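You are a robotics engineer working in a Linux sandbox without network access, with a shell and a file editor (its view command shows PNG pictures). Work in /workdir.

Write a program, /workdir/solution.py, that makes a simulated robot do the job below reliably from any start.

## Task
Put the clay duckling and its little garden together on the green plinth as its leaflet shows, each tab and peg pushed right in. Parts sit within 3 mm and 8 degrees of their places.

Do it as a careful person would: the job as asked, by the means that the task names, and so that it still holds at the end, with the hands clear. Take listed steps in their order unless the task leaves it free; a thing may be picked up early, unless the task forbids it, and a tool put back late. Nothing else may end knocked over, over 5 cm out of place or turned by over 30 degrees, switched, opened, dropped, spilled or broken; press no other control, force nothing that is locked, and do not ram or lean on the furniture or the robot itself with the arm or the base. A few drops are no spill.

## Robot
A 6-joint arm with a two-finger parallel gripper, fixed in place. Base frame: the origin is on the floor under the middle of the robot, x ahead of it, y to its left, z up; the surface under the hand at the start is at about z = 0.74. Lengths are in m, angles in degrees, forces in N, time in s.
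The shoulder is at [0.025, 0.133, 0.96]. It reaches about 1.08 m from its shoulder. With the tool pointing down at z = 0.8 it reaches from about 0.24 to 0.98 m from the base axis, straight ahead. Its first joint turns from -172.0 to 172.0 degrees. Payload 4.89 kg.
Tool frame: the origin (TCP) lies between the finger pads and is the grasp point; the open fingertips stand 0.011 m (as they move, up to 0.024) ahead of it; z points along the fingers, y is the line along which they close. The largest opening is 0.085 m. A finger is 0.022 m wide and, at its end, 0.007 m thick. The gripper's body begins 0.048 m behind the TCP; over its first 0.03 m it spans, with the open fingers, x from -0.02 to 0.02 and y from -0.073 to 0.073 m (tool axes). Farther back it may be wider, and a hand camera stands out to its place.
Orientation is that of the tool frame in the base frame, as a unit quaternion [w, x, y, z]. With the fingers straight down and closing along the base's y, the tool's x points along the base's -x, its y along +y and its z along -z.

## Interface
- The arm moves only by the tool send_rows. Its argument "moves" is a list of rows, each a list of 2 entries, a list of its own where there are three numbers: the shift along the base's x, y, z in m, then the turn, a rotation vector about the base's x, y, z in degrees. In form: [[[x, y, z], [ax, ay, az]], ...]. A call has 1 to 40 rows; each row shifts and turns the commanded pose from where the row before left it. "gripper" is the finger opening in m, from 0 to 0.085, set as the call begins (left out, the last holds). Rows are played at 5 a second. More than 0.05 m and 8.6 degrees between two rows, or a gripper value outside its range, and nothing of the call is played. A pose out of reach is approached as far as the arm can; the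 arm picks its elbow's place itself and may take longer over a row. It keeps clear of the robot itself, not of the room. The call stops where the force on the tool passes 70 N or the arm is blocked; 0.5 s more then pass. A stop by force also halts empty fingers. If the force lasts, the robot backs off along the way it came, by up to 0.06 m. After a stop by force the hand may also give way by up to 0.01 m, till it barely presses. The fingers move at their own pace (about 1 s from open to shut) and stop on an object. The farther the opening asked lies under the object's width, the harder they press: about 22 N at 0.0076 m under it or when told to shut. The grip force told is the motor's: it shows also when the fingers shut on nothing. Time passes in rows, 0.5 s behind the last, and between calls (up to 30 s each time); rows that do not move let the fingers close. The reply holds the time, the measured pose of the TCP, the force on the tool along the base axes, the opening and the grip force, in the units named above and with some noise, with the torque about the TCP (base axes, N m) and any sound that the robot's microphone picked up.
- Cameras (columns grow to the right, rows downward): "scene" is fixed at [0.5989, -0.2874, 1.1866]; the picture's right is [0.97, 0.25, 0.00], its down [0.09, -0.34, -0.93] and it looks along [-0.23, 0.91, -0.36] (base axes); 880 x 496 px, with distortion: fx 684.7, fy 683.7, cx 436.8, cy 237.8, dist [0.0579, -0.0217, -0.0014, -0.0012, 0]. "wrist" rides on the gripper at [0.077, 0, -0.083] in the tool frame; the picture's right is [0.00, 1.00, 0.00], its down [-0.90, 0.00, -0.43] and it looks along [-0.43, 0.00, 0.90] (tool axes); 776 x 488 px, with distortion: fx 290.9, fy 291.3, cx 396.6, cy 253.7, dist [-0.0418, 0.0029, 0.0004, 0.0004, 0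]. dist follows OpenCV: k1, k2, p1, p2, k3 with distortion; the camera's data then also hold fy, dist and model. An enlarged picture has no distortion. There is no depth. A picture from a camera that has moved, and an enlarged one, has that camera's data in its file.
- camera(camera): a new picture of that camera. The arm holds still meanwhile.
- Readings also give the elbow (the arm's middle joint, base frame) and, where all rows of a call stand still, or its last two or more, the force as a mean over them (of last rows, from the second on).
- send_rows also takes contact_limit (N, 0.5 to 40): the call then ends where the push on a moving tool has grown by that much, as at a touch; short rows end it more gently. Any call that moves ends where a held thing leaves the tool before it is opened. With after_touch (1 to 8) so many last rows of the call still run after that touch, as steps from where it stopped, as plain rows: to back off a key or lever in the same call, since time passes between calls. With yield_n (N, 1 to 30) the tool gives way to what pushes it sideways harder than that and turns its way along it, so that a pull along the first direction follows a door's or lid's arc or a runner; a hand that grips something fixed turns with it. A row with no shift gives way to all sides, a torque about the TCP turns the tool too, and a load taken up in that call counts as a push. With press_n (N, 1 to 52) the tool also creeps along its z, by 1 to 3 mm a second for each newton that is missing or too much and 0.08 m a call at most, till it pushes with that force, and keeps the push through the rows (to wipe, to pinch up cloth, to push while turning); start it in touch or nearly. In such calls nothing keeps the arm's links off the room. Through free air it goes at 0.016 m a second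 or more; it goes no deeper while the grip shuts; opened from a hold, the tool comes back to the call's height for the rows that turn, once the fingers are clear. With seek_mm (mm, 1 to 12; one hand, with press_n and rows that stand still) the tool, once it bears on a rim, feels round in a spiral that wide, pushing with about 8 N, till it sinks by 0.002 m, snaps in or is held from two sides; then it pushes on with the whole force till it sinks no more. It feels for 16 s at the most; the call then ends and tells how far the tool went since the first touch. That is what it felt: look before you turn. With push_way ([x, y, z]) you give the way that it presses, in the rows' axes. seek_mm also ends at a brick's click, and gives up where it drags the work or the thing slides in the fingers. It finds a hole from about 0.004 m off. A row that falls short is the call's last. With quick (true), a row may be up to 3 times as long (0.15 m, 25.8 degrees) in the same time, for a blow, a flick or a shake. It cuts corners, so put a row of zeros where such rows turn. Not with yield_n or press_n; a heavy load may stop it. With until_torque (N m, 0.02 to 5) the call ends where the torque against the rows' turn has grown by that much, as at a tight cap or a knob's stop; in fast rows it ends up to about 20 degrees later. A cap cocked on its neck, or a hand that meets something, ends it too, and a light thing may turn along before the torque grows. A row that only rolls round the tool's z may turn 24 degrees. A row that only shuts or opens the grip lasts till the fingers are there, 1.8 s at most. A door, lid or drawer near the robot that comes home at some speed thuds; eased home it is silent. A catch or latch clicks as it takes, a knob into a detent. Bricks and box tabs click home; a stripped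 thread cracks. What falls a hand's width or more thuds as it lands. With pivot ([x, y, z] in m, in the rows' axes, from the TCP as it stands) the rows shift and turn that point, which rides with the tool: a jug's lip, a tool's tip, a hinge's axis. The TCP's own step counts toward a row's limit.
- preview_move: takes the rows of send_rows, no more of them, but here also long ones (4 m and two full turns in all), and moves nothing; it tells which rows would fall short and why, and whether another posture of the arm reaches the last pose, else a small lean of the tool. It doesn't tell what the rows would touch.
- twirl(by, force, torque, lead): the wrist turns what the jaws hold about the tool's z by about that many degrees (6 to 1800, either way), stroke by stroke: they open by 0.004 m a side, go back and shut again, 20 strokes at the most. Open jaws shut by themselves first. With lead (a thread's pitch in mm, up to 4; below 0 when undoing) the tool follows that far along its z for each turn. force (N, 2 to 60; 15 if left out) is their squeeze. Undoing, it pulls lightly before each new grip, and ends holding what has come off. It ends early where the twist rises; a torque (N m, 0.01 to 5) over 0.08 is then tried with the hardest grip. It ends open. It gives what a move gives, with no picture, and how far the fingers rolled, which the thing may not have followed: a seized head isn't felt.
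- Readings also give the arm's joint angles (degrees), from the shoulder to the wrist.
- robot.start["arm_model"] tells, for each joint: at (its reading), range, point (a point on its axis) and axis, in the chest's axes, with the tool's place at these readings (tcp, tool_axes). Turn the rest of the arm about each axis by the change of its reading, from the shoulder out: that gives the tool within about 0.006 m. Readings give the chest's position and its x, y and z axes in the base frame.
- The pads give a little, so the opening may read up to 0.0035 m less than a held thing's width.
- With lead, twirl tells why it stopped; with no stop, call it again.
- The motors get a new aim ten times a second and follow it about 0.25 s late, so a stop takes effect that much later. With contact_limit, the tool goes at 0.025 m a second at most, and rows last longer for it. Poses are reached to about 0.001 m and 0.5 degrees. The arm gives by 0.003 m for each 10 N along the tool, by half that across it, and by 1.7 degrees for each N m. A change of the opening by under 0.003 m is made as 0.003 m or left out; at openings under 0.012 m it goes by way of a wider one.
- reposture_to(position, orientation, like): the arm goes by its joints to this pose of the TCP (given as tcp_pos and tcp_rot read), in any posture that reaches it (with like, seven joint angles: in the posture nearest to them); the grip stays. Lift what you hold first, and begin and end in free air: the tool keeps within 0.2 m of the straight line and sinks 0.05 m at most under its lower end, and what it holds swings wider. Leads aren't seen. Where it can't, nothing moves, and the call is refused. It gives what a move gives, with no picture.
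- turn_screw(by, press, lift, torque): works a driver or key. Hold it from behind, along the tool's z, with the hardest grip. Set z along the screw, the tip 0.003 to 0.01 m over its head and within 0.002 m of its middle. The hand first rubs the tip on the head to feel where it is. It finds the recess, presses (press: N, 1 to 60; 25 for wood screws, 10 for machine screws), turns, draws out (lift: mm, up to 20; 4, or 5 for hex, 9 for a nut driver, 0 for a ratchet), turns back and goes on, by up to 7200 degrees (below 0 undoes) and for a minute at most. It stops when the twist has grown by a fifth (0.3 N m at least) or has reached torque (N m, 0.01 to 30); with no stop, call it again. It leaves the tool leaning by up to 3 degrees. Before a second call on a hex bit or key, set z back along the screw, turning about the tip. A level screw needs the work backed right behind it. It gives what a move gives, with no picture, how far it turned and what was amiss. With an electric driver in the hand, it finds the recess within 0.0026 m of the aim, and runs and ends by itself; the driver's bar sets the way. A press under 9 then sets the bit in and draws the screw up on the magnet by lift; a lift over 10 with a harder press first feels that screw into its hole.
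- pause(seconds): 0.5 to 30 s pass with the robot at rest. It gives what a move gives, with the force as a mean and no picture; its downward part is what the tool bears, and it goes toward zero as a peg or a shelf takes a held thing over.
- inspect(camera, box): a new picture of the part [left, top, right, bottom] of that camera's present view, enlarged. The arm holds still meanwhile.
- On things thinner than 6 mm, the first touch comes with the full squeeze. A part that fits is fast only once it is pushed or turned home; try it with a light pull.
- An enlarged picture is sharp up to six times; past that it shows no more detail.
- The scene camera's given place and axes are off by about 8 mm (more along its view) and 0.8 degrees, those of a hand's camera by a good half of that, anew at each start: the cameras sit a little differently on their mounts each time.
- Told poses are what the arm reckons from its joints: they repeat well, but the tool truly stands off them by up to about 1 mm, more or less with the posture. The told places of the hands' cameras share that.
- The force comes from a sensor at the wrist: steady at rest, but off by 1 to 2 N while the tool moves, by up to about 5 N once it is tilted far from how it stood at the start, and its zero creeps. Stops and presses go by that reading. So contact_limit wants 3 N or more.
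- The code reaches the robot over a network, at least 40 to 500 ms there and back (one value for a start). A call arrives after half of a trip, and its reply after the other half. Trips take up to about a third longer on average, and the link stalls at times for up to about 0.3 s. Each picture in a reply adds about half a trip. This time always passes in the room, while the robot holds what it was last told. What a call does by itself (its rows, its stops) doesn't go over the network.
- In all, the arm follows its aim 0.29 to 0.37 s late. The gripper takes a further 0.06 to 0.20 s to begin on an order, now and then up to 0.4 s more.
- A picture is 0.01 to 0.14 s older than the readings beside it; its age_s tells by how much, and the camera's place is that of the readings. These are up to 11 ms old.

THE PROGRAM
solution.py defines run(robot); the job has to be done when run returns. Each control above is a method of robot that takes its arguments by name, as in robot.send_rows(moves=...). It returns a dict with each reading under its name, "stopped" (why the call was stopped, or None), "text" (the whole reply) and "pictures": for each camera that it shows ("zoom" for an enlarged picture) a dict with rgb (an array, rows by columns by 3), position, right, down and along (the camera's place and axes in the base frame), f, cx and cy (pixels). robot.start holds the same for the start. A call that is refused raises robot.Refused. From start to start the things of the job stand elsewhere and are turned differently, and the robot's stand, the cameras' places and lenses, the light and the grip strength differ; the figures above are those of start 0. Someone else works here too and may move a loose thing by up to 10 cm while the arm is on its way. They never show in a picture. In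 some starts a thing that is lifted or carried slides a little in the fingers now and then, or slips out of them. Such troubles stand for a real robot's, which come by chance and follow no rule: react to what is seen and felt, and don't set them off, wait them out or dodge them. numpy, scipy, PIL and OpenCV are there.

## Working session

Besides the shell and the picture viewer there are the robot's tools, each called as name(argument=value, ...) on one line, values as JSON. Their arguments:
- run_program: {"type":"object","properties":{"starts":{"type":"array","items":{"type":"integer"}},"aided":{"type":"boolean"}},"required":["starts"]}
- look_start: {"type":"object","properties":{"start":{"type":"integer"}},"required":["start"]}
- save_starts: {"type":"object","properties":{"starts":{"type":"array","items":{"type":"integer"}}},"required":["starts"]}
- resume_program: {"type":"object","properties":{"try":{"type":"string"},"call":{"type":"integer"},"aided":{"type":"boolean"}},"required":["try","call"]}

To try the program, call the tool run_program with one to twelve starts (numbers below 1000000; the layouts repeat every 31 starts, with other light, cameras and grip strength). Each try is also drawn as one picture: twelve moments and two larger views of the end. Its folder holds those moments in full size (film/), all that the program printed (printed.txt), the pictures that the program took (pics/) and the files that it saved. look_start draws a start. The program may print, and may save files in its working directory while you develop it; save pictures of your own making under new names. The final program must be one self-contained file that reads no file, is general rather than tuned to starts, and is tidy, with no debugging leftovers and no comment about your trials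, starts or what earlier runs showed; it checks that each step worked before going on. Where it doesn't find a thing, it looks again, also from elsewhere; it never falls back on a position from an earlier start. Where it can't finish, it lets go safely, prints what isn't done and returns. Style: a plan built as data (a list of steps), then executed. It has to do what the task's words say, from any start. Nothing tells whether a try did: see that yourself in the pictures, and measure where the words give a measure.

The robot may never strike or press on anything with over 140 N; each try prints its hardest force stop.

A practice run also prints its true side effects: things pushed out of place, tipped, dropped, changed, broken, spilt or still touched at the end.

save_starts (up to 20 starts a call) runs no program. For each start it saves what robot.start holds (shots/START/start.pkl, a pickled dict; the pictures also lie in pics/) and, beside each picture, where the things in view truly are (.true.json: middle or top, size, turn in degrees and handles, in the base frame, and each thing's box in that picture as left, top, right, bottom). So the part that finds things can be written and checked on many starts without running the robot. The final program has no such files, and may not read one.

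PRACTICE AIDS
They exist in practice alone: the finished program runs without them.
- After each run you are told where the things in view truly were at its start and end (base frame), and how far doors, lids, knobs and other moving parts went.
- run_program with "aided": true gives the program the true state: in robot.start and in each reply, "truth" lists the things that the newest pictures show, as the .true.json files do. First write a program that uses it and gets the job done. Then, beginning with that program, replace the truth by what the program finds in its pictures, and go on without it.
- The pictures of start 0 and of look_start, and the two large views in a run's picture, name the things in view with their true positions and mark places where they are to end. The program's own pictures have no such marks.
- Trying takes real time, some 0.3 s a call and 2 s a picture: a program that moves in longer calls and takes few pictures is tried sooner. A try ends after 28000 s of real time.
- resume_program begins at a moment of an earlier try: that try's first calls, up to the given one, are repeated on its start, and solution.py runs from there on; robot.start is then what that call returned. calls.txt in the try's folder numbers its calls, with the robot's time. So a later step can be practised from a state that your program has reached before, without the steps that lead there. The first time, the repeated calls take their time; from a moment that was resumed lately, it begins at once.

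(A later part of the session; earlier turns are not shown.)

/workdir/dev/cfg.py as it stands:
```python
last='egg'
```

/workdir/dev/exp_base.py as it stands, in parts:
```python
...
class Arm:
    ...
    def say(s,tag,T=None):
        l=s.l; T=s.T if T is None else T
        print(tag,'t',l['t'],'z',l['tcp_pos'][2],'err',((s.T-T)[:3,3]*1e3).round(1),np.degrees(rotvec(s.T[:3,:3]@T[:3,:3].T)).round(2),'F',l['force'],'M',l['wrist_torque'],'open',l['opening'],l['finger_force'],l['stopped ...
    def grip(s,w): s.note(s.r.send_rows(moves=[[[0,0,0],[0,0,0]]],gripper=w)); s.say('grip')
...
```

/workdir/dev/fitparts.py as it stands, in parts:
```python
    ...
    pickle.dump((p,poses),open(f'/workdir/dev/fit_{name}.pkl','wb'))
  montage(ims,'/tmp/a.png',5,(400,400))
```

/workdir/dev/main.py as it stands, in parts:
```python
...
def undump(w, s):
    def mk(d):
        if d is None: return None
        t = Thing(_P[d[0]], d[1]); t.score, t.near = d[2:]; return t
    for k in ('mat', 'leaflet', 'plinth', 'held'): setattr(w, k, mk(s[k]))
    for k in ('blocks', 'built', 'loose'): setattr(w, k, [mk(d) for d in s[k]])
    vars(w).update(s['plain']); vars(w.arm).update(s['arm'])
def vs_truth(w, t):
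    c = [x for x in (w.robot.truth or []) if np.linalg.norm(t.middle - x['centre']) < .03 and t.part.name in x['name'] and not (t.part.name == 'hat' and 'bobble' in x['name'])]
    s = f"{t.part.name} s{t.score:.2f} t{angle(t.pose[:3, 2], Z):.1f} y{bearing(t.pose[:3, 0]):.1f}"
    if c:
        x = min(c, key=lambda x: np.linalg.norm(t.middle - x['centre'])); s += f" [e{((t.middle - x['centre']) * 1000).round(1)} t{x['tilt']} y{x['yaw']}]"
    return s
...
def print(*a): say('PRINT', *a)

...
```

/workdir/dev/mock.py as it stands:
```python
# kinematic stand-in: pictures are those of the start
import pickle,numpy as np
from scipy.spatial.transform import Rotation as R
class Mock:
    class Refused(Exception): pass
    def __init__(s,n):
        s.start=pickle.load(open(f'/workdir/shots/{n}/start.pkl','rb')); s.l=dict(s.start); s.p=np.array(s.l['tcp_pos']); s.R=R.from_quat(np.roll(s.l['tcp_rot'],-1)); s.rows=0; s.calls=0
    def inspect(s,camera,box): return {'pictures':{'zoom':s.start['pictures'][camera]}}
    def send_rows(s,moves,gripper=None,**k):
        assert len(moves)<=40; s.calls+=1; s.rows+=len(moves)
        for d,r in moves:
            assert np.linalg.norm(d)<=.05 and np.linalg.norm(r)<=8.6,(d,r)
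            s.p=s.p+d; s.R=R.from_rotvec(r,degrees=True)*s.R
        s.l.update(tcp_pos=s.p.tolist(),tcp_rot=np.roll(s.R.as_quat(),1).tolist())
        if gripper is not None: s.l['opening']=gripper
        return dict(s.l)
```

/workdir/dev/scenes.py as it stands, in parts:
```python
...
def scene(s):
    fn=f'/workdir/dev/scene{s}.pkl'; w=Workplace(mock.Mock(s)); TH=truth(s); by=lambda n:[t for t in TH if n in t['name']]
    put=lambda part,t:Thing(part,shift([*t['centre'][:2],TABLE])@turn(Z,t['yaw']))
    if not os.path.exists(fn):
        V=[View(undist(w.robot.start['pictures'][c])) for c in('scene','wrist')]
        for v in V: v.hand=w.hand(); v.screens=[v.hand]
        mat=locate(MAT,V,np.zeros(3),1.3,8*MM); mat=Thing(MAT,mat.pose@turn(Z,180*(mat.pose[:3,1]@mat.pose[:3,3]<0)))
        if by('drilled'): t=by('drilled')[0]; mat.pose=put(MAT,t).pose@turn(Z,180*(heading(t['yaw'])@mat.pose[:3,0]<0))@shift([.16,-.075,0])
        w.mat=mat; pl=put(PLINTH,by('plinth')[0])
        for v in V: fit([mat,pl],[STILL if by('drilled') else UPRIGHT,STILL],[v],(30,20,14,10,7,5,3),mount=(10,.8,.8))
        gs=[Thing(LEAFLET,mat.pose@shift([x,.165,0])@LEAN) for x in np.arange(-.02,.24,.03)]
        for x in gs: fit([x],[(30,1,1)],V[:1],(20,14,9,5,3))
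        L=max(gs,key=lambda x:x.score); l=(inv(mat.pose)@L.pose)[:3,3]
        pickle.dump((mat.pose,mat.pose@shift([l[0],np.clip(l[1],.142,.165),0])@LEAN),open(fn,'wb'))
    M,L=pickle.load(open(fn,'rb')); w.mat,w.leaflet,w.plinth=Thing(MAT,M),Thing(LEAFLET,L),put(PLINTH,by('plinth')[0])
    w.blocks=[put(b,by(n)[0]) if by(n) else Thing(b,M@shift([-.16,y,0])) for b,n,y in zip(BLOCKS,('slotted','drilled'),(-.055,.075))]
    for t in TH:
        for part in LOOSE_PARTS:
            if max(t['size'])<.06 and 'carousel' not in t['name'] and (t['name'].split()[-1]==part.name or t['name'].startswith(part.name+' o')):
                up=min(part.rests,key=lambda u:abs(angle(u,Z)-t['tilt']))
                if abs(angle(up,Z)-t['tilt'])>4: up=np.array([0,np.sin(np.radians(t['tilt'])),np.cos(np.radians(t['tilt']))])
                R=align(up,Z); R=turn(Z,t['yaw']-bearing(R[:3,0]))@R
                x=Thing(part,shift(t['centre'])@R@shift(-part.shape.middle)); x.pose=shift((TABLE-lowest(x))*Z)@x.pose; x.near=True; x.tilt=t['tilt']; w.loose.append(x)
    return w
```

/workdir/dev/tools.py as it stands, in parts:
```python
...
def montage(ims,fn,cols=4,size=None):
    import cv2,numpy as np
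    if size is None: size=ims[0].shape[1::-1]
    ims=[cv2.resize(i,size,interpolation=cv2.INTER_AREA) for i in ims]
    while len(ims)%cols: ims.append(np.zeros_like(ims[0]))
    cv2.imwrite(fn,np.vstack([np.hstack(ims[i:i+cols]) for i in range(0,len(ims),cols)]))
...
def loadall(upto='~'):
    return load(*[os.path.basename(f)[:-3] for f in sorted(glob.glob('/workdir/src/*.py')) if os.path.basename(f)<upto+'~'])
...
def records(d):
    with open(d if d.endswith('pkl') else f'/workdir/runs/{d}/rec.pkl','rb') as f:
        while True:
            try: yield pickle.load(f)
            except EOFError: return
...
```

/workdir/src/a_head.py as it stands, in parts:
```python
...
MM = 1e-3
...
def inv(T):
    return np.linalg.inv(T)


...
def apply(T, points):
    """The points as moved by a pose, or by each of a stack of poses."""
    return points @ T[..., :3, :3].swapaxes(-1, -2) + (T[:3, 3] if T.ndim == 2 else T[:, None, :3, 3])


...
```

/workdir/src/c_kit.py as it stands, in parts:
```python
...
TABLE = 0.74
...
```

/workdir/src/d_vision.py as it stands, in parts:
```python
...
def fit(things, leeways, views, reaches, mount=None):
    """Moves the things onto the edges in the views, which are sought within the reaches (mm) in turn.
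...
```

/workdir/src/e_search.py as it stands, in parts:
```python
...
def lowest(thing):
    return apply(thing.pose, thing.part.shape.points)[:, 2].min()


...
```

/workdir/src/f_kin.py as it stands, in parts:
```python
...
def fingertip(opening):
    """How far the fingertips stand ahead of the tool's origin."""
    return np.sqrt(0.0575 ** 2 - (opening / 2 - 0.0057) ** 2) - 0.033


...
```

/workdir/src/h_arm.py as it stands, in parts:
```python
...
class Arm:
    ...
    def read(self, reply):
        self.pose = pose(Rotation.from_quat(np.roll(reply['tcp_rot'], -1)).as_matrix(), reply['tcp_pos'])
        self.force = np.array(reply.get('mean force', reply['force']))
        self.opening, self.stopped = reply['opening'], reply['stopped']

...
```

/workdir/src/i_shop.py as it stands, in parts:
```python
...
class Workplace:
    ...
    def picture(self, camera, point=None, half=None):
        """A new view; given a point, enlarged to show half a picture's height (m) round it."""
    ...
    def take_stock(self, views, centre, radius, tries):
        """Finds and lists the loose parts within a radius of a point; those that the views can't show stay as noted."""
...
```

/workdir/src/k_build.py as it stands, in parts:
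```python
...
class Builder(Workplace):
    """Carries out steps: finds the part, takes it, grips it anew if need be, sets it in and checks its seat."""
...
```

```bash
cd /workdir; cat runs/012_start0/log.txt
```

```text
#26 t67 survey (35.5s) plinth s0.81 t0.1 y-44.3 [e[ 0.6 -0.4 -0.6] t0 y-44.0]; tulip s0.53 t86.9 y-157.8 [e[0.6 1.6 0.2] t86 y-157.0]; body s0.78 t0.6 y-87.8 [e[ 1.2 -0.5 -0.4] t0 y-88.0]; head s0.82 t0.6 y77.1 [e[ 0.8 -0.8 -0.2] t0 y77.0]; head s0.26 t74.2 y94.2; wing s0.61 t84.1 y129.1 [e[ 1.3 -0.5 -0.8] t83 y129.0]; wing s0.52 t83.9 y-28.9 [e[ 0.8 -1.3 -0.6] t83 y-28.0]; tail s0.76 t73.2 y75.9 [e[ 0.3 -0.3 -0.1] t76 y77.0]; hat s0.60 t0.7 y-5.4 [e[ 1.2 -0.9  0.5] t0 y-173.0]; toadstool s0.71 t0.2 y170.2 [e[ 1.2 -0.5  0.9] t1 y-17.0]; collar s0.68 t0.4 y59.0 [e[ 0.6 -0.3  0.2] t0 y59.0]; egg s0.75 t0.9 y-179.1 [e[ 1.1  0.2 -0.4] t0 y-144.0]; beak s0.76 t75.8 y45.2 [e[ 1.  -0.1 -0.1] t77 y45.0]; foot s0.61 t49.8 y43.2 [e[ 1.   0.1 -1.2] t47 y44.0]; foot s0.72 t44.4 y-175.0 [e[ 1.3 -1.3 -0.7] t44 y-175.0]; bobble s0.89 t0.2 y-59.5 [e[ 0.6 -0.  -0.4] t0 y-154.0]
#26 t67 == attempt left foot
#30 t93 look_closely (1.1s) foot s0.83 t44.7 y-174.7 [e[ 1.1 -0.9  0. ] t44 y-175.0]
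#30 t93 choose (1.3s) cost 3.8 w23.3 lean 0>0 goal z0.741 t45
#37 t108 see_hold (0.1s) foot s0.65 t45.5 y-175.8 [e[ 0.5 -1.   1.1] t44 y-176.0] d[-0.01 -0.17 -0.32] r[-0.46  0.69  1.24]
#37 t108 take (0.3s) opening 23.2
#37 t108 as_held (0.0s) None
#37 t108 as_held (0.0s) cost 3.0
#44 t123 feel (0.0s) gone 2.8/3.8: 0.8:0.4/0.3 1.8:0.3/0.2 2.8:1.1/0.4 2.8:0.9/0.2 2.8:3.4/0.6
#46 t127 lay_down (0.9s) foot s0.65 t44.8 y-150.0 [e[ 0.4 -0.5  0.2] t44 y-150.0]
#46 t127 == attempt left foot
#50 t134 look_closely (1.0s) foot s0.73 t45.1 y-150.2 [e[ 1.  -0.5 -0.1] t44 y-150.0]
#50 t134 choose (0.3s) cost 3.0 w23.3 lean 45>0 goal z0.750 t0
#57 t153 see_hold (0.1s) foot s0.65 t45.0 y-151.0 [e[ 0.6 -0.3  1. ] t44 y-152.0] d[-0.1   0.55  0.07] r[ 1.48 -0.02 -0.19]
#57 t153 take (0.3s) opening 23.2
#57 t153 as_held (0.0s) cost 0.2
#60 t159 sight (0.2s) plinth s0.86 t0.1 y-44.3 [e[ 0.5 -0.3 -0. ] t0 y-44.0] d[-0.11  0.03  0.53] r[ 0.   -0.    0.01]
#60 t159 see_hold (0.3s) foot s0.64 t2.4 y-61.4 [e[ 1.4  0.2 -0.8] t1 y-60.0] d[-0.29 -1.01 -0.01] r[ 1.4  -1.37  0.94]
#60 t159 compare (0.1s) foot s0.66 t1.6 y-60.8 [e[ 1.1 -0.1 -0.3] t1 y-60.0] | plinth s0.83 t0.1 y-44.3 [e[ 0.5 -0.3  0. ] t0 y-44.0] err 34.3 1.6 1.7 sd[0.31 0.36 0.38]
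#60 t159 as_held (0.0s) cost 0.9
#63 t162 sight (0.2s) plinth s0.87 t0.1 y-44.3 [e[ 0.6 -0.4 -0. ] t0 y-44.0] d[ 0.11 -0.1  -0.03] r[ 0.   -0.    0.01]
#63 t162 see_hold (0.3s) foot s0.62 t1.8 y-60.6 [e[ 1.9 -0.4 -0.2] t1 y-60.0] d[-1.06 -0.25  0.34] r[ 0.82 -1.33  0.2 ]
#63 t162 compare (0.1s) foot s0.61 t1.0 y-60.6 [e[ 1.7 -0.6  0.1] t1 y-60.0] | plinth s0.83 t0.1 y-44.3 [e[ 0.6 -0.4 -0. ] t0 y-44.0] err 16.7 0.5 0.9 sd[0.32 0.39 0.39]
#63 t162 as_held (0.0s) cost 1.1
#73 t179 feel (0.0s) gone 12.6/12.0: 1.1:0.3/0.1 3.2:0.2/0.1 4.2:0.5/0.2 5.2:0.9/0.2 7.4:0.7/0.2 8.2:0.6/0.2 10.4:1.1/0.2 11.5:1.0/0.2 12.6:0.6/0.4
#77 t185 feel (0.0s) gone 1.4/4.4: 1.0:0.8/0.2 1.2:4.5/0.9 1.4:6.9/1.7 1.4:9.3/2.1
#81 t190 sight (0.2s) plinth s0.88 t0.1 y-44.3 [e[ 0.7 -0.3 -0.1] t0 y-44.0] d[ 0.06  0.12 -0.03] r[ 0.   -0.   -0.01]
#81 t190 compare (0.1s) foot s0.70 t2.6 y-60.2 [e[ 1.7 -0.5  0.6] t1 y-60.0] | plinth s0.84 t0.1 y-44.3 [e[ 0.7 -0.3 -0.1] t0 y-44.0] err 0.3 0.8 2.6 sd[0.31 0.32 0.33]
#81 t190 == attempt right foot
#85 t198 look_closely (2.1s) wing s0.74 t83.2 y-28.0 [e[ 1.1 -0.4 -0.6] t83 y-28.0]; foot s0.77 t49.1 y44.0 [e[ 1.1  0.4 -0.3] t47 y44.0]
#85 t198 choose (1.3s) cost 6.6 w22.9 lean 60>11 goal z0.750 t0
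#91 t214 play (0.0s) STOPPED stopped in row 3: the held thing left the tool; the commanded pose is now the measured one
PRINT right foot: the arm was stopped: stopped in row 3: the held thing left the tool; the commanded pose is now the measured one
#105 t241 survey (16.3s) plinth s0.79 t0.0 y-44.4 [e[ 0.6  0.2 -1. ] t0 y-44.0]; tulip s0.46 t87.0 y-157.9 [e[0.3 1.5 2.1] t86 y-157.0]; head s0.27 t70.6 y57.8; body s0.77 t0.6 y-87.6 [e[ 1.  -0.2 -0.6] t0 y-88.0]; head s0.80 t0.4 y77.2 [e[ 0.8 -0.6 -0.4] t0 y77.0]; wing s0.63 t83.8 y129.6 [e[ 1.5 -0.4  0.2] t83 y129.0]; wing s0.50 t83.3 y-28.8 [e[ 0.8 -0.9 -0.4] t83 y-28.0]; tail s0.77 t73.8 y75.8 [e[0.4 0.1 0.2] t76 y77.0]; hat s0.60 t0.3 y13.3 [e[ 1.4 -0.4  0.6] t0 y-173.0]; toadstool s0.69 t0.9 y-177.8 [e[ 1.1 -0.3  1.3] t1 y-17.0]; collar s0.69 t0.9 y59.2 [e[ 1.  -0.1  0.1] t0 y59.0]; egg s0.78 t1.1 y153.4 [e[0.9 0.6 0.4] t0 y-144.0]; beak s0.74 t76.3 y45.3 [e[1.1 0.1 0.7] t77 y45.0]; foot s0.41 t36.1 y64.1 [e[ 1.1  3.8 -7.5] t161 y-116.0]; bobble s0.86 t0.1 y-77.8 [e[ 0.6  0.3 -0.5] t0 y-154.0]
#105 t241 == attempt right foot
#109 t265 look_closely (1.0s) foot s0.58 t15.6 y64.1 [e[-0.6  1.7 -7.7] t161 y-116.0]
#109 t265 choose (8.8s) cost 4.5 w25.4 lean 0>0 goal z0.741 t16
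#116 t290 see_hold (0.1s) foot s0.66 t15.7 y63.5 [e[-0.8  2.1 -7.5] t162 y-116.0] d[ 0.34 -0.52  0.25] r[-0.88 -0.    0.45]
#116 t290 take (0.3s) opening 24.9
#116 t290 as_held (0.0s) None
#116 t290 as_held (0.1s) cost 3.1
#122 t315 feel (0.0s) gone 4.2/4.3: 1.3:0.2/0.3 2.2:0.0/0.2 3.1:0.3/0.1 4.2:0.2/0.2
#124 t319 lay_down (8.1s) foot s0.66 t15.4 y-150.9 [e[ 3.5 -0.4  0.3] t161 y22.0]
#124 t319 == attempt right foot
#128 t325 look_closely (0.9s) foot s0.73 t14.9 y-157.8 [e[ 0.6 -3.8 -8.2] t161 y22.0]
#128 t325 choose (0.4s) cost 3.3 w22.5 lean 15>1 goal z0.750 t0
#135 t340 see_hold (0.1s) foot s0.49 t14.7 y-157.0 [e[-0.1 -3.8 -7.9] t162 y21.0] d[ 0.02 -0.04 -0.14] r[ 0.42  0.29 -0.63]
#135 t340 take (0.3s) opening 22.0
#135 t340 as_held (0.0s) cost 0.7
#138 t346 sight (0.2s) plinth s0.87 t0.0 y-44.3 [e[ 0.8 -0.2 -0.2] t0 y-44.0] d[ 0.17 -0.38  0.79] r[ 0.01 -0.01  0.09]
#138 t346 see_hold (0.2s) foot s0.43 t1.7 y-29.0 [e[ 1.3  0.3 -9.7] t176 y150.0] d[-0.75 -0.56  0.36] r[-0.58 -1.43  0.77]
#138 t346 compare (0.1s) foot s0.40 t1.2 y-29.2 [e[ 1.1  0.  -9.3] t176 y150.0] | plinth s0.84 t0.0 y-44.3 [e[ 0.8 -0.2 -0.2] t0 y-44.0] err 32.4 0.4 1.5 sd[0.46 0.52 0.58]
#138 t346 as_held (0.0s) cost 0.6
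#141 t350 sight (0.2s) plinth s0.84 t0.0 y-44.3 [e[ 0.7 -0.3 -0.2] t0 y-44.0] d[-0.1  -0.08  0.  ] r[ 0.   -0.01 -0.  ]
#141 t350 see_hold (0.2s) foot s0.44 t2.8 y-28.8 [e[ 1.6  0.5 -9.1] t177 y151.0] d[-0.98 -0.14  0.6 ] r[ 0.05 -2.96  0.42]
#141 t350 compare (0.1s) foot s0.41 t2.5 y-29.0 [e[ 1.4  0.2 -8.6] t177 y151.0] | plinth s0.81 t0.0 y-44.3 [e[ 0.7 -0.3 -0.2] t0 y-44.0] err 17.2 1.2 2.6 sd[0.44 0.52 0.6 ]
#141 t350 as_held (0.0s) None
PRINT right foot: the foot has turned in the fingers
#142 t353 == attempt right foot
#142 t353 as_held (0.0s) None
#142 t353 as_held (0.1s) cost 3.1
#149 t376 feel (0.0s) gone 3.0/3.1: -0.1:0.8/0.3 1.0:0.8/0.1 1.8:0.8/0.1 1.8:0.9/0.1 3.0:0.5/0.3
#151 t380 lay_down (7.4s) foot s0.41 t15.1 y-150.7 [e[-2.5 -1.5  0.2] t161 y27.0]
#151 t380 == attempt right foot
#155 t387 look_closely (0.8s) foot s0.59 t16.0 y-151.9 [e[ 1.2 -3.5 -8.3] t161 y27.0]
#155 t387 choose (7.1s) cost 4.0 w22.9 lean 15>1 goal z0.750 t0
#162 t408 see_hold (0.1s) foot s0.49 t16.5 y-151.6 [e[ 0.5 -4.3 -8.8] t162 y26.0] d[-0.28  0.43 -0.26] r[ 1.22 -0.57 -0.41]
#162 t408 take (0.3s) opening 22.9
#162 t408 as_held (0.0s) cost 1.0
#165 t414 sight (0.2s) plinth s0.86 t0.0 y-44.3 [e[ 0.5 -0.2 -0.1] t0 y-44.0] d[-0.17  0.05  0.04] r[ 0.   -0.    0.01]
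#165 t414 see_hold (0.3s) foot s0.42 t3.6 y-28.8 [e[ 1.6  0.6 -9. ] t177 y150.0] d[-1.17 -0.85  0.19] r[-0.06 -3.89 -0.01]
#165 t414 compare (0.1s) foot s0.40 t3.1 y-28.6 [e[ 1.4  0.2 -8.5] t177 y150.0] | plinth s0.82 t0.1 y-44.3 [e[ 0.5 -0.2 -0.1] t0 y-44.0] err 34.2 1.3 3.1 sd[0.41 0.57 0.59]
#165 t414 as_held (0.0s) None
PRINT right foot: the foot has turned in the fingers
#166 t417 == attempt right foot
#166 t417 as_held (0.0s) None
#166 t417 as_held (0.1s) cost 2.7
#173 t440 feel (0.0s) gone 3.7/3.6: 0.8:0.5/0.5 1.6:0.7/0.7 1.6:0.7/0.7 2.6:0.5/0.5 3.7:0.7/0.5
#175 t444 lay_down (7.4s) foot s0.40 t16.2 y-150.4 [e[ 2.7 -6.2 -0.2] t161 y31.0]
Traceback (most recent call last):
  File "solution.py", line 1755, in run
    w.carry_out(step)
    ~~~~~~~~~~~^^^^^^
  File "solution.py", line 1641, in carry_out
    raise Setback(f'the {step.name} could not be set in')
<run_path>.Setback: the right foot could not be set in
```

```bash
cd /workdir && tail -n +2 runs/012_start9/log.txt | cut -c1-330; ls -la --time-style=full-iso runs/012_start0/pics | head -30; ls -la --time-style=full-iso runs/012_start0 runs/012_start9; uptime
```

```text
#26 t63 == attempt left foot
#30 t86 look_closely (1.5s) toadstool s0.77 t2.0 y-98.8 [e[-2.4 -2.4  0.8] t1 y83.0]; foot s0.76 t44.6 y-50.5 [e[-2.8 -1.8  0. ] t44 y-51.0]
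#30 t86 choose (1.4s) cost 4.3 w23.2 lean 45>1 goal z0.751 t0
PRINT left foot: the fingers missed the foot
#38 t104 == attempt left foot
#42 t111 look_closely (1.5s) toadstool s0.77 t1.9 y-100.0 [e[-2.3 -2.4  0.9] t1 y83.0]; foot s0.68 t44.8 y-63.0 [e[-2.3 -1.6  0.1] t44 y-63.0]
#42 t111 choose (1.3s) cost 4.0 w23.2 lean 0>0 goal z0.741 t45
#49 t130 see_hold (0.1s) foot s0.69 t47.5 y-61.5 [e[-1.1 -1.   0.8] t47 y-59.0] d[-1.08 -0.27 -0.07] r[-5.3  -2.04 -1.58]
#49 t130 take (0.3s) opening 22.1
#49 t130 as_held (0.0s) None
#49 t130 as_held (0.0s) cost 3.0
#55 t146 feel (0.0s) gone 3.0/3.8: 1.2:-0.1/0.3 2.1:0.1/0.4 2.8:0.4/0.5 3.0:3.0/0.5
#57 t149 lay_down (1.0s) foot s0.69 t44.6 y14.9 [e[-1.6 -0.3 -0.1] t47 y18.0]
#57 t149 == attempt left foot
#61 t156 look_closely (0.9s) foot s0.72 t49.7 y18.5 [e[-2.3 -0.3  0.3] t47 y18.0]
#61 t156 choose (1.4s) cost 40.7 w22.4 lean 0>0 goal z0.742 t50
#69 t172 see_hold (0.1s) foot s0.67 t50.5 y17.0 [e[-2.6  0.1 -0.1] t47 y16.0] d[-0.85  0.37  0.13] r[-0.02 -0.78  1.41]
#69 t172 take (0.3s) opening 21.6
#69 t172 as_held (0.0s) None
#69 t172 as_held (0.0s) cost 40.0
#77 t187 feel (0.0s) gone 3.3/3.9: 1.0:0.8/0.4 1.0:0.8/0.3 2.0:1.3/0.6 2.8:0.7/0.3 2.8:0.6/0.2 3.3:1.7/0.4
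#79 t190 lay_down (1.1s) foot s0.67 t49.8 y6.6 [e[-2.6  0.3 -0.1] t47 y6.0]
#79 t190 == attempt left foot
#83 t197 look_closely (0.9s) foot s0.69 t49.8 y6.1 [e[-2.5 -0.7  0.8] t47 y6.0]
#83 t197 choose (1.5s) cost 41.0 w22.4 lean 0>0 goal z0.742 t50
#90 t217 see_hold (0.1s) foot s0.58 t49.7 y9.0 [e[-1.8 -0.5  1.2] t47 y4.0] d[-0.   -0.84  0.38] r[-3.54 -0.61 -2.46]
#90 t217 take (0.3s) opening 22.1
#90 t217 as_held (0.0s) None
#90 t217 as_held (0.0s) cost 40.0
#98 t232 feel (0.0s) gone 1.9/3.4: 0.8:-1.2/1.4 1.9:-0.7/1.2 1.9:2.3/1.3 1.9:2.7/1.5 1.9:5.3/2.6 1.9:5.0/0.7
#100 t236 lay_down (1.1s) foot s0.58 t50.0 y6.2 [e[-0.6 -0.7  0.9] t47 y2.0]
#100 t236 == attempt left foot
#104 t242 look_closely (1.0s) foot s0.70 t50.0 y2.3 [e[-1.3 -0.8  0.5] t47 y2.0]
#104 t242 choose (1.4s) cost 40.8 w22.4 lean 0>0 goal z0.742 t50
#111 t260 see_hold (0.1s) foot s0.72 t51.3 y2.0 [e[-1.7  0.6  1.2] t47 y1.0] d[-0.89  0.47 -0.08] r[ 0.12 -1.29  0.2 ]
#111 t260 take (0.3s) opening 21.6
#111 t260 as_held (0.0s) None
#111 t260 as_held (0.0s) cost 40.0
#120 t277 feel (0.0s) gone 2.4/3.4: 1.0:0.5/0.8 0.9:0.4/0.8 2.0:0.4/0.9 2.2:2.9/1.4 2.2:2.9/1.2 2.3:2.9/1.0 2.4:3.3/0.4
#122 t281 lay_down (1.0s) foot s0.72 t49.9 y6.6 [e[-1.9  0.6  0.3] t47 y5.0]
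#122 t281 == attempt left foot
#126 t287 look_closely (0.8s) foot s0.70 t49.9 y5.7 [e[-2.2 -0.   0.5] t47 y5.0]
#126 t287 choose (1.3s) cost 41.0 w22.4 lean 0>0 goal z0.742 t50
#133 t307 see_hold (0.1s) foot s0.59 t50.0 y6.7 [e[-1.5 -1.   0.7] t46 y3.0] d[ 0.04 -0.82  0.46] r[-4.9  -0.55 -0.35]
#133 t307 take (0.3s) opening 22.1
#133 t307 as_held (0.0s) None
#133 t307 as_held (0.0s) cost 40.0
#140 t320 feel (0.0s) gone 3.2/3.9: 1.0:0.8/0.3 1.9:0.8/0.4 1.9:0.7/0.5 3.1:1.2/0.8 3.2:3.6/0.5
#142 t324 lay_down (1.0s) foot s0.59 t50.1 y6.7 [e[-1.1 -1.3  0.1] t47 y2.0]
Traceback (most recent call last):
  File "solution.py", line 1755, in run
    w.carry_out(step)
    ~~~~~~~~~~~^^^^^^
  File "solution.py", line 1641, in carry_out
    raise Setback(f'the {step.name} could not be set in')
<run_path>.Setback: the left foot could not be set in

total 29868
drwxr-xr-x 2 agent agent   4096 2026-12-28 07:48:24.507370306 +0000 .
drwxr-xr-x 4 agent agent   4096 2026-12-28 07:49:37.794856150 +0000 ..
-rw-r--r-- 1 agent agent    276 1970-01-01 00:00:00.000000000 +0000 000_scene.json
-rw-r--r-- 1 agent agent 530549 1970-01-01 00:00:00.000000000 +0000 000_scene.png
-rw-r--r-- 1 agent agent    272 1970-01-01 00:00:00.000000000 +0000 000_wrist.json
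-rw-r--r-- 1 agent agent 581909 1970-01-01 00:00:00.000000000 +0000 000_wrist.png
-rw-r--r-- 1 agent agent    196 1970-01-01 00:00:00.000000000 +0000 001_zoom.json
-rw-r--r-- 1 agent agent 554326 1970-01-01 00:00:00.000000000 +0000 001_zoom.png
-rw-r--r-- 1 agent agent    194 1970-01-01 00:00:00.000000000 +0000 002_zoom.json
-rw-r--r-- 1 agent agent 619591 1970-01-01 00:00:00.000000000 +0000 002_zoom.png
-rw-r--r-- 1 agent agent    197 1970-01-01 00:00:00.000000000 +0000 004_zoom.json
-rw-r--r-- 1 agent agent 597920 1970-01-01 00:00:00.000000000 +0000 004_zoom.png
-rw-r--r-- 1 agent agent    198 1970-01-01 00:00:00.000000000 +0000 007_zoom.json
-rw-r--r-- 1 agent agent 586821 1970-01-01 00:00:00.000000000 +0000 007_zoom.png
-rw-r--r-- 1 agent agent    197 1970-01-01 00:00:00.000000000 +0000 009_zoom.json
-rw-r--r-- 1 agent agent 583112 1970-01-01 00:00:00.000000000 +0000 009_zoom.png
-rw-r--r-- 1 agent agent    197 1970-01-01 00:00:00.000000000 +0000 012_zoom.json
-rw-r--r-- 1 agent agent 586209 1970-01-01 00:00:00.000000000 +0000 012_zoom.png
-rw-r--r-- 1 agent agent    198 1970-01-01 00:00:00.000000000 +0000 014_zoom.json
-rw-r--r-- 1 agent agent 513792 1970-01-01 00:00:00.000000000 +0000 014_zoom.png
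-rw-r--r-- 1 agent agent    196 1970-01-01 00:00:00.000000000 +0000 017_zoom.json
-rw-r--r-- 1 agent agent 539182 1970-01-01 00:00:00.000000000 +0000 017_zoom.png
-rw-r--r-- 1 agent agent    197 1970-01-01 00:00:00.000000000 +0000 019_zoom.json
-rw-r--r-- 1 agent agent 573332 1970-01-01 00:00:00.000000000 +0000 019_zoom.png
-rw-r--r-- 1 agent agent    199 1970-01-01 00:00:00.000000000 +0000 022_zoom.json
-rw-r--r-- 1 agent agent 571291 1970-01-01 00:00:00.000000000 +0000 022_zoom.png
-rw-r--r-- 1 agent agent    201 1970-01-01 00:00:00.000000000 +0000 025_zoom.json
-rw-r--r-- 1 agent agent 537341 1970-01-01 00:00:00.000000000 +0000 025_zoom.png
-rw-r--r-- 1 agent agent    199 1970-01-01 00:00:00.000000000 +0000 028_zoom.json
runs/012_start0:
total 68080
drwxr-xr-x  4 agent agent     4096 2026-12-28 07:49:37.794856150 +0000 .
drwxr-xr-x 23 agent agent     4096 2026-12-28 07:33:12.590814596 +0000 ..
-rw-r--r--  1 agent agent     3592 1970-01-01 00:00:00.000000000 +0000 calls.txt
drwxr-xr-x  2 agent agent     4096 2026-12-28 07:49:37.746856148 +0000 film
-rw-r--r--  1 agent agent  1376489 1970-01-01 00:00:00.000000000 +0000 film.png
-rw-r--r--  1 agent agent     8112 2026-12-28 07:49:19.054855360 +0000 log.txt
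drwxr-xr-x  2 agent agent     4096 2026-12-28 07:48:24.507370306 +0000 pics
-rw-r--r--  1 agent agent        0 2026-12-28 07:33:13.154237256 +0000 printed.txt
-rw-r--r--  1 agent agent 68204206 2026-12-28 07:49:19.054855360 +0000 rec.pkl
-rw-r--r--  1 agent agent    91012 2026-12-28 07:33:12.598529559 +0000 solution.py

runs/012_start9:
total 46888
drwxr-xr-x  4 agent agent     4096 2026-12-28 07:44:59.606844417 +0000 .
drwxr-xr-x 23 agent agent     4096 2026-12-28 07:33:12.590814596 +0000 ..
-rw-r--r--  1 agent agent     2898 1970-01-01 00:00:00.000000000 +0000 calls.txt
drwxr-xr-x  2 agent agent     4096 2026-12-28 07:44:59.590844416 +0000 film
-rw-r--r--  1 agent agent  1280859 1970-01-01 00:00:00.000000000 +0000 film.png
-rw-r--r--  1 agent agent     4358 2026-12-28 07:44:29.506843147 +0000 log.txt
drwxr-xr-x  2 agent agent     4096 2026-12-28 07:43:49.889775035 +0000 pics
-rw-r--r--  1 agent agent        0 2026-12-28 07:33:10.626305928 +0000 printed.txt
-rw-r--r--  1 agent agent 46603632 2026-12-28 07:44:29.506843147 +0000 rec.pkl
-rw-r--r--  1 agent agent    91012 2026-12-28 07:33:10.047684514 +0000 solution.py
 07:49:57 up  1:47,  0 users,  load average: 0.33, 0.19, 0.24
```

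View /workdir/runs/012_start0/film.png

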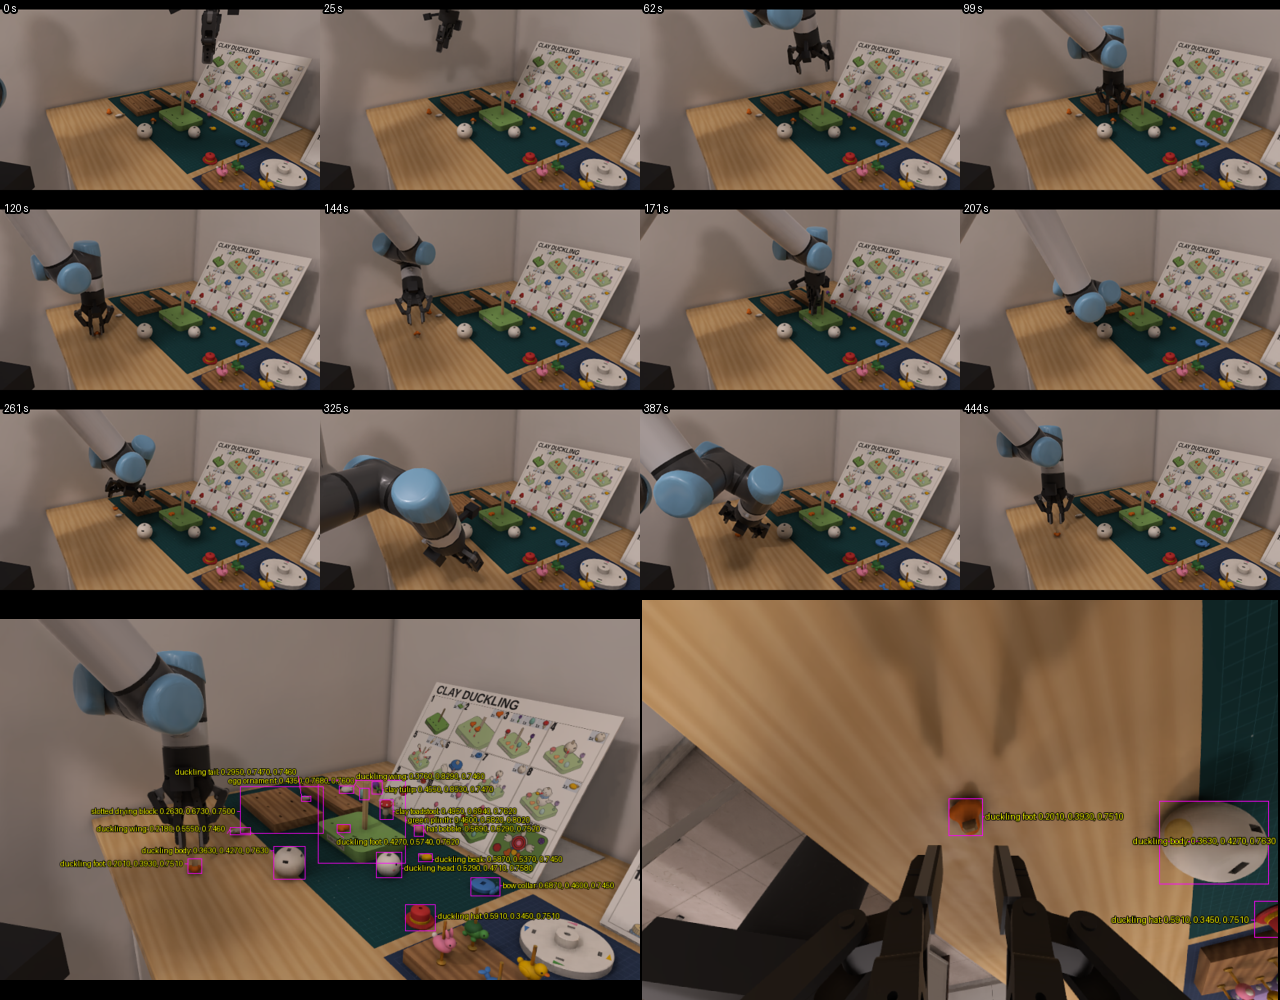

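```bash
cd /workdir && cat > dev/show.py <<'E'
# show.py RUN a b : calls a..b of a run, pictures to /tmp/a.png
import sys; sys.path.insert(0,'/workdir/dev')
from tools import *
import numpy as np,cv2
d,a,b=sys.argv[1],int(sys.argv[2]),int(sys.argv[3]); n=0; ims=[]; first=True
for r in records(d):
    if r[0]=='state' and first and isinstance(r[2],tuple): n=r[2][0]
    if r[0] in('start','state'): continue
    n+=1; first=False
    if a<=n<=b:
        x=r[2]
        if r[0]=='inspect':
            im=np.ascontiguousarray(x['pictures']['zoom']['rgb'][:,:,::-1]); im=((im/255)**.7*255).astype(np.uint8); cv2.putText(im,str(n),(5,25),0,.9,(0,255,255),2); ims.append(im)
        elif '-q' not in sys.argv:
            m=np.array(r[1]['moves']); print(n,x['t'],len(m),(m[:,0].sum(0)*1000).round(1),{k:v for k,v in r[1].items() if k!='moves'},'pos',x['tcp_pos'],'F',x.get('mean force',x['force']),'T',x['wrist_torque'],'op',x['opening'],x['finger_force'],x['stopped'] or '',[l for l in x['text'].split('\n') if 'sound' in l or 'hear' in l] or '')
if ims: montage(ims,'/tmp/a.png',2 if len(ims)<5 else 3,(776,488) if len(ims)<5 else (620,390))
E
python3 dev/show.py 012_start0 86 92; python3 dev/show.py 012_start9 31 47
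```

```text
86 206.6 19 [   0.7 -102.4  -55.8] {'gripper': np.float64(0.031904246840137776)} pos [0.2028, 0.535, 0.7819] F [1.83, 0.65, -0.67] T [0.01, 0.14, 0.22] op 0.0316 0.1  
88 210.2 11 [-23.4  16.9 -16.7] {'contact_limit': 4} pos [0.1794, 0.552, 0.7649] F [1.69, 0.69, -0.41] T [-0.01, 0.13, 0.24] op 0.0316 0.1  
89 211.7 3 [-1.1  0.7 -0.6] {} pos [0.178, 0.5525, 0.7638] F [1.58, 0.43, -0.56] T [0.0, 0.13, 0.23] op 0.0316 0.0  
90 213.2 1 [0 0 0] {'gripper': 0.0} pos [0.1782, 0.5525, 0.7643] F [1.8, 0.41, 0.45] T [0.05, 0.17, 0.22] op 0.022 21.6  
91 214.4 7 [ 0.  0. 30.] {} pos [0.1782, 0.5522, 0.7779] F [1.8, 0.2, -0.7] T [0.07, 0.19, 0.2] op 0.0 18.0 stopped in row 3: the held thing left the tool; the commanded pose is now the measured one 
92 216.4 5 [0. 0. 0.] {} pos [0.1783, 0.5524, 0.7778] F [1.53, 0.34, -0.94] T [0.09, 0.21, 0.18] op 0.0 17.2  
31 91.7 11 [ 36.5  29.6 -38.8] {'gripper': np.float64(0.03221103137961426)} pos [0.2245, 0.7354, 0.7934] F [-1.57, -2.34, -0.67] T [0.28, -0.22, 0.08] op 0.0324 0.1  
33 95.1 11 [ 18.7  15.  -23.7] {'contact_limit': 4} pos [0.2436, 0.7508, 0.7699] F [-0.52, -3.07, -0.74] T [0.37, -0.12, 0.22] op 0.0324 0.0  
34 96.5 3 [ 0.7  0.6 -1.2] {} pos [0.2439, 0.7519, 0.7692] F [-1.15, -3.08, -1.13] T [0.37, -0.27, 0.12] op 0.0324 0.1  
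35 98.2 1 [0 0 0] {'gripper': 0.0} pos [0.2444, 0.7518, 0.7687] F [-1.25, -2.82, -0.98] T [0.33, -0.23, 0.11] op 0.0 20.5  
36 99.8 1 [0 0 0] {'gripper': 0.03221103137961426} pos [0.2444, 0.7518, 0.7687] F [-1.1, -2.68, -1.13] T [0.32, -0.19, 0.13] op 0.0319 0.0  
37 102.0 7 [-19.6 -15.1  24.7] {} pos [0.2243, 0.7369, 0.7934] F [-0.99, -2.99, -1.62] T [0.38, -0.22, 0.14] op 0.0319 0.0  
38 103.8 5 [0. 0. 0.] {} pos [0.2244, 0.737, 0.7934] F [-1.04, -2.99, -1.67] T [0.39, -0.24, 0.12] op 0.0319 0.1  
39 106.8 10 [-25.4 -45.8  34.5] {'gripper': 0.085} pos [0.1993, 0.6911, 0.8278] F [-0.81, -2.35, -0.13] T [0.23, -0.09, 0.06] op 0.0852 0.0  
41 111.0 14 [52.3 71.9 41.6] {'gripper': 0.085} pos [0.2514, 0.7626, 0.8695] F [-0.33, -0.1, 0.22] T [0.03, -0.04, 0.0] op 0.0852 0.1  
43 121.8 32 [ 13.6   2.4 -66.7] {'gripper': np.float64(0.032180085553902615)} pos [0.2654, 0.7656, 0.803] F [-0.2, -0.82, -0.18] T [0.15, -0.06, 0.02] op 0.0324 0.1  
45 125.2 11 [  0.7   0.3 -33.6] {'contact_limit': 4} pos [0.2665, 0.7655, 0.7692] F [-0.48, -0.71, 0.06] T [0.1, -0.08, 0.0] op 0.0324 0.1  
46 126.7 3 [-0.2 -0.  -1.5] {} pos [0.2664, 0.7654, 0.7681] F [-0.97, -0.66, -0.07] T [0.1, -0.16, 0.01] op 0.0324 0.0  
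47 128.1 1 [0 0 0] {'gripper': 0.0} pos [0.2662, 0.7655, 0.7691] F [-0.56, -0.68, 0.9] T [0.1, -0.04, 0.02] op 0.0221 25.2  
```

View /tmp/a.png

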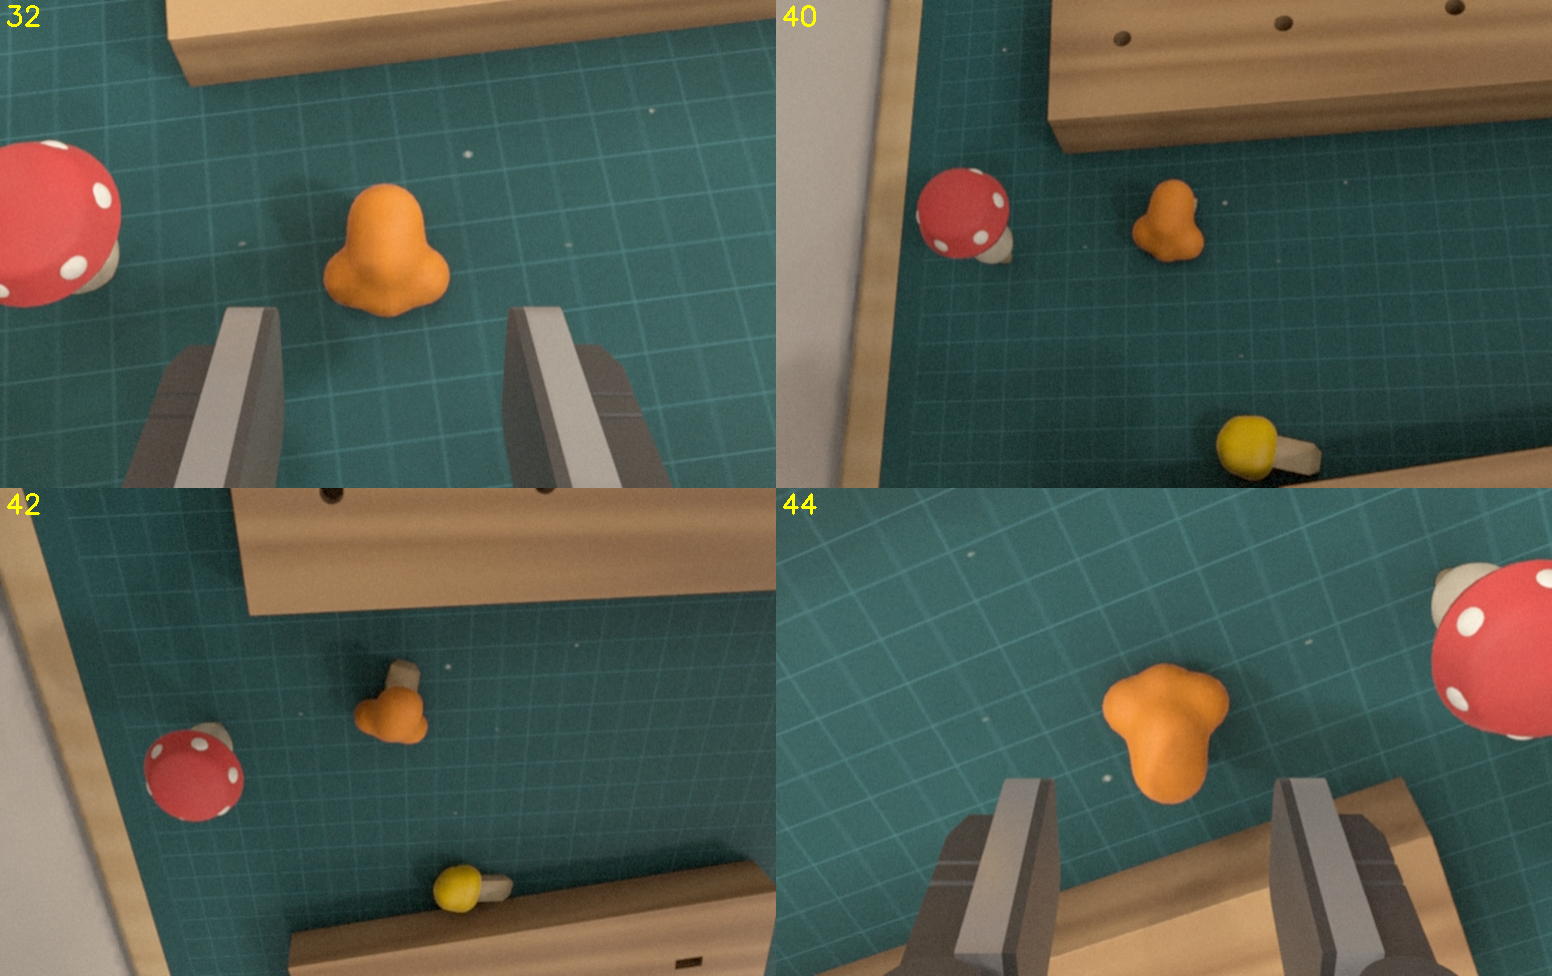

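```bash
cd /workdir && cat > dev/rr.py <<'E'
# offline access to a recorded run: R=Run('012_start0'); w=R.at(n) builder with the state of the last checkpoint <= n, arm as at call n; R.view(w,n)
import sys,time,json; sys.path.insert(0,'/workdir/dev')
from tools import *
import mock
g=loadall(); globals().update(g); np.set_printoptions(precision=2,suppress=True,linewidth=200)
_m=open('/workdir/dev/main.py').read(); exec(_m[_m.index('_P = '):_m.index('def vs_truth')])
class Run:
    def __init__(s,d,pics=True):
        s.calls={}; s.states=[]; n=0; first=True
        for r in records(d):
            if r[0]=='start': s.start=r[2]; continue
            if r[0]=='state':
                s.states.append((r[2][0],r[1],r[2][1]))
                if first: n=r[2][0]
                continue
            n+=1; first=False
            if not pics: r[2].pop('pictures',None)
            s.calls[n]=r
    def at(s,n):
        m=mock.Mock(0); m.start=s.start; w=Builder(m); undump(w,([x for x in s.states if x[0]<=n] or s.states[:1])[-1][2]); s.arm(w,n); return w
    def arm(s,w,n):
        k=[k for k in s.calls if k<=n and 'tcp_pos' in s.calls[k][2]]
        if k: w.arm.read(s.calls[max(k)][2]); w.arm.aim=w.arm.pose
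    def view(s,w,n):
        s.arm(w,n); cam=s.calls[n][1]['camera']; keep=w.robot.__dict__.get('inspect'); w.robot.inspect=lambda **k:s.calls[n][2]
        return w.picture(cam)
    def truth(s,n): return s.calls[n][2].get('truth')
E
cat > /tmp/t.py <<'E'
import sys; sys.path.insert(0,'/workdir/dev')
from rr import *
for d,looks,pre,at in (('012_start9',(28,30),32,35),('012_start9',(40,42),44,47),('012_start0',(83,85),87,90),('012_start0',(48,50),52,55),('012_start0',(28,30),32,35)):
    R=Run(d); w=R.at(looks[0]); V=[R.view(w,n) for n in looks]; R.arm(w,at); T=w.arm.pose
    x=min(w.take_stock(V,T[:3,3],.06,6),key=lambda t:np.linalg.norm(t.middle-T[:3,3]))
    C=np.array([[11.7,-7.7,16.6],[-11.7,-7.7,16.6]])*MM
    print(d,at,'tip',fingertip(.023)*1000,'close looks',apply(inv(T)@x.pose,C).ravel()*1000)
    v=R.view(w,pre); fit([x],[(3,2,3)],[v],(3,2,1.5,1,.7,.6)); print('   pre-grasp',apply(inv(T)@x.pose,C).ravel()*1000,x.score,np.sqrt(np.diag(x.doubt))[:3]*1000,'low',(lowest(x)-TABLE)*1000)
E
python3 /tmp/t.py
```

```text
012_start9 35 tip 24.206730373269888 close looks [ -8.55  12.24  21.45  -9.19 -11.15  21.  ]
   pre-grasp [ -8.32  11.79  21.48  -8.86 -11.6   21.07] 0.8199580992959326 [0.45 0.4  1.47] low 0.5589671343867453
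012_start9 47 tip 24.206730373269888 close looks [  5.44 -11.5   21.71   7.22  11.83  21.68]
   pre-grasp [  4.34 -11.42  21.24   6.03  11.92  21.16] 0.8078529149837254 [0.62 0.44 1.15] low 0.9513885710511483
012_start0 90 tip 24.206730373269888 close looks [-11.03  11.91  21.58  -4.67 -10.61  21.77]
   pre-grasp [-11.26  11.01  21.52  -4.8  -11.48  21.74] 0.7827956980978096 [0.6  0.52 1.25] low -0.2058947991022686
012_start0 55 tip 24.206730373269888 close looks [  8.35 -12.51  21.76   8.37  10.89  21.79]
   pre-grasp [  7.95 -12.66  21.75   8.01  10.74  21.77] 0.6671025115637326 [0.82 1.34 0.51] low 0.5776307289170335
012_start0 35 tip 24.206730373269888 close looks [ -0.27  11.94  20.66   0.63 -11.44  20.54]
   pre-grasp [ -0.29  12.21  20.42   0.54 -11.17  20.26] 0.6888496660356502 [0.34 0.68 1.14] low 0.6609834842727924
```

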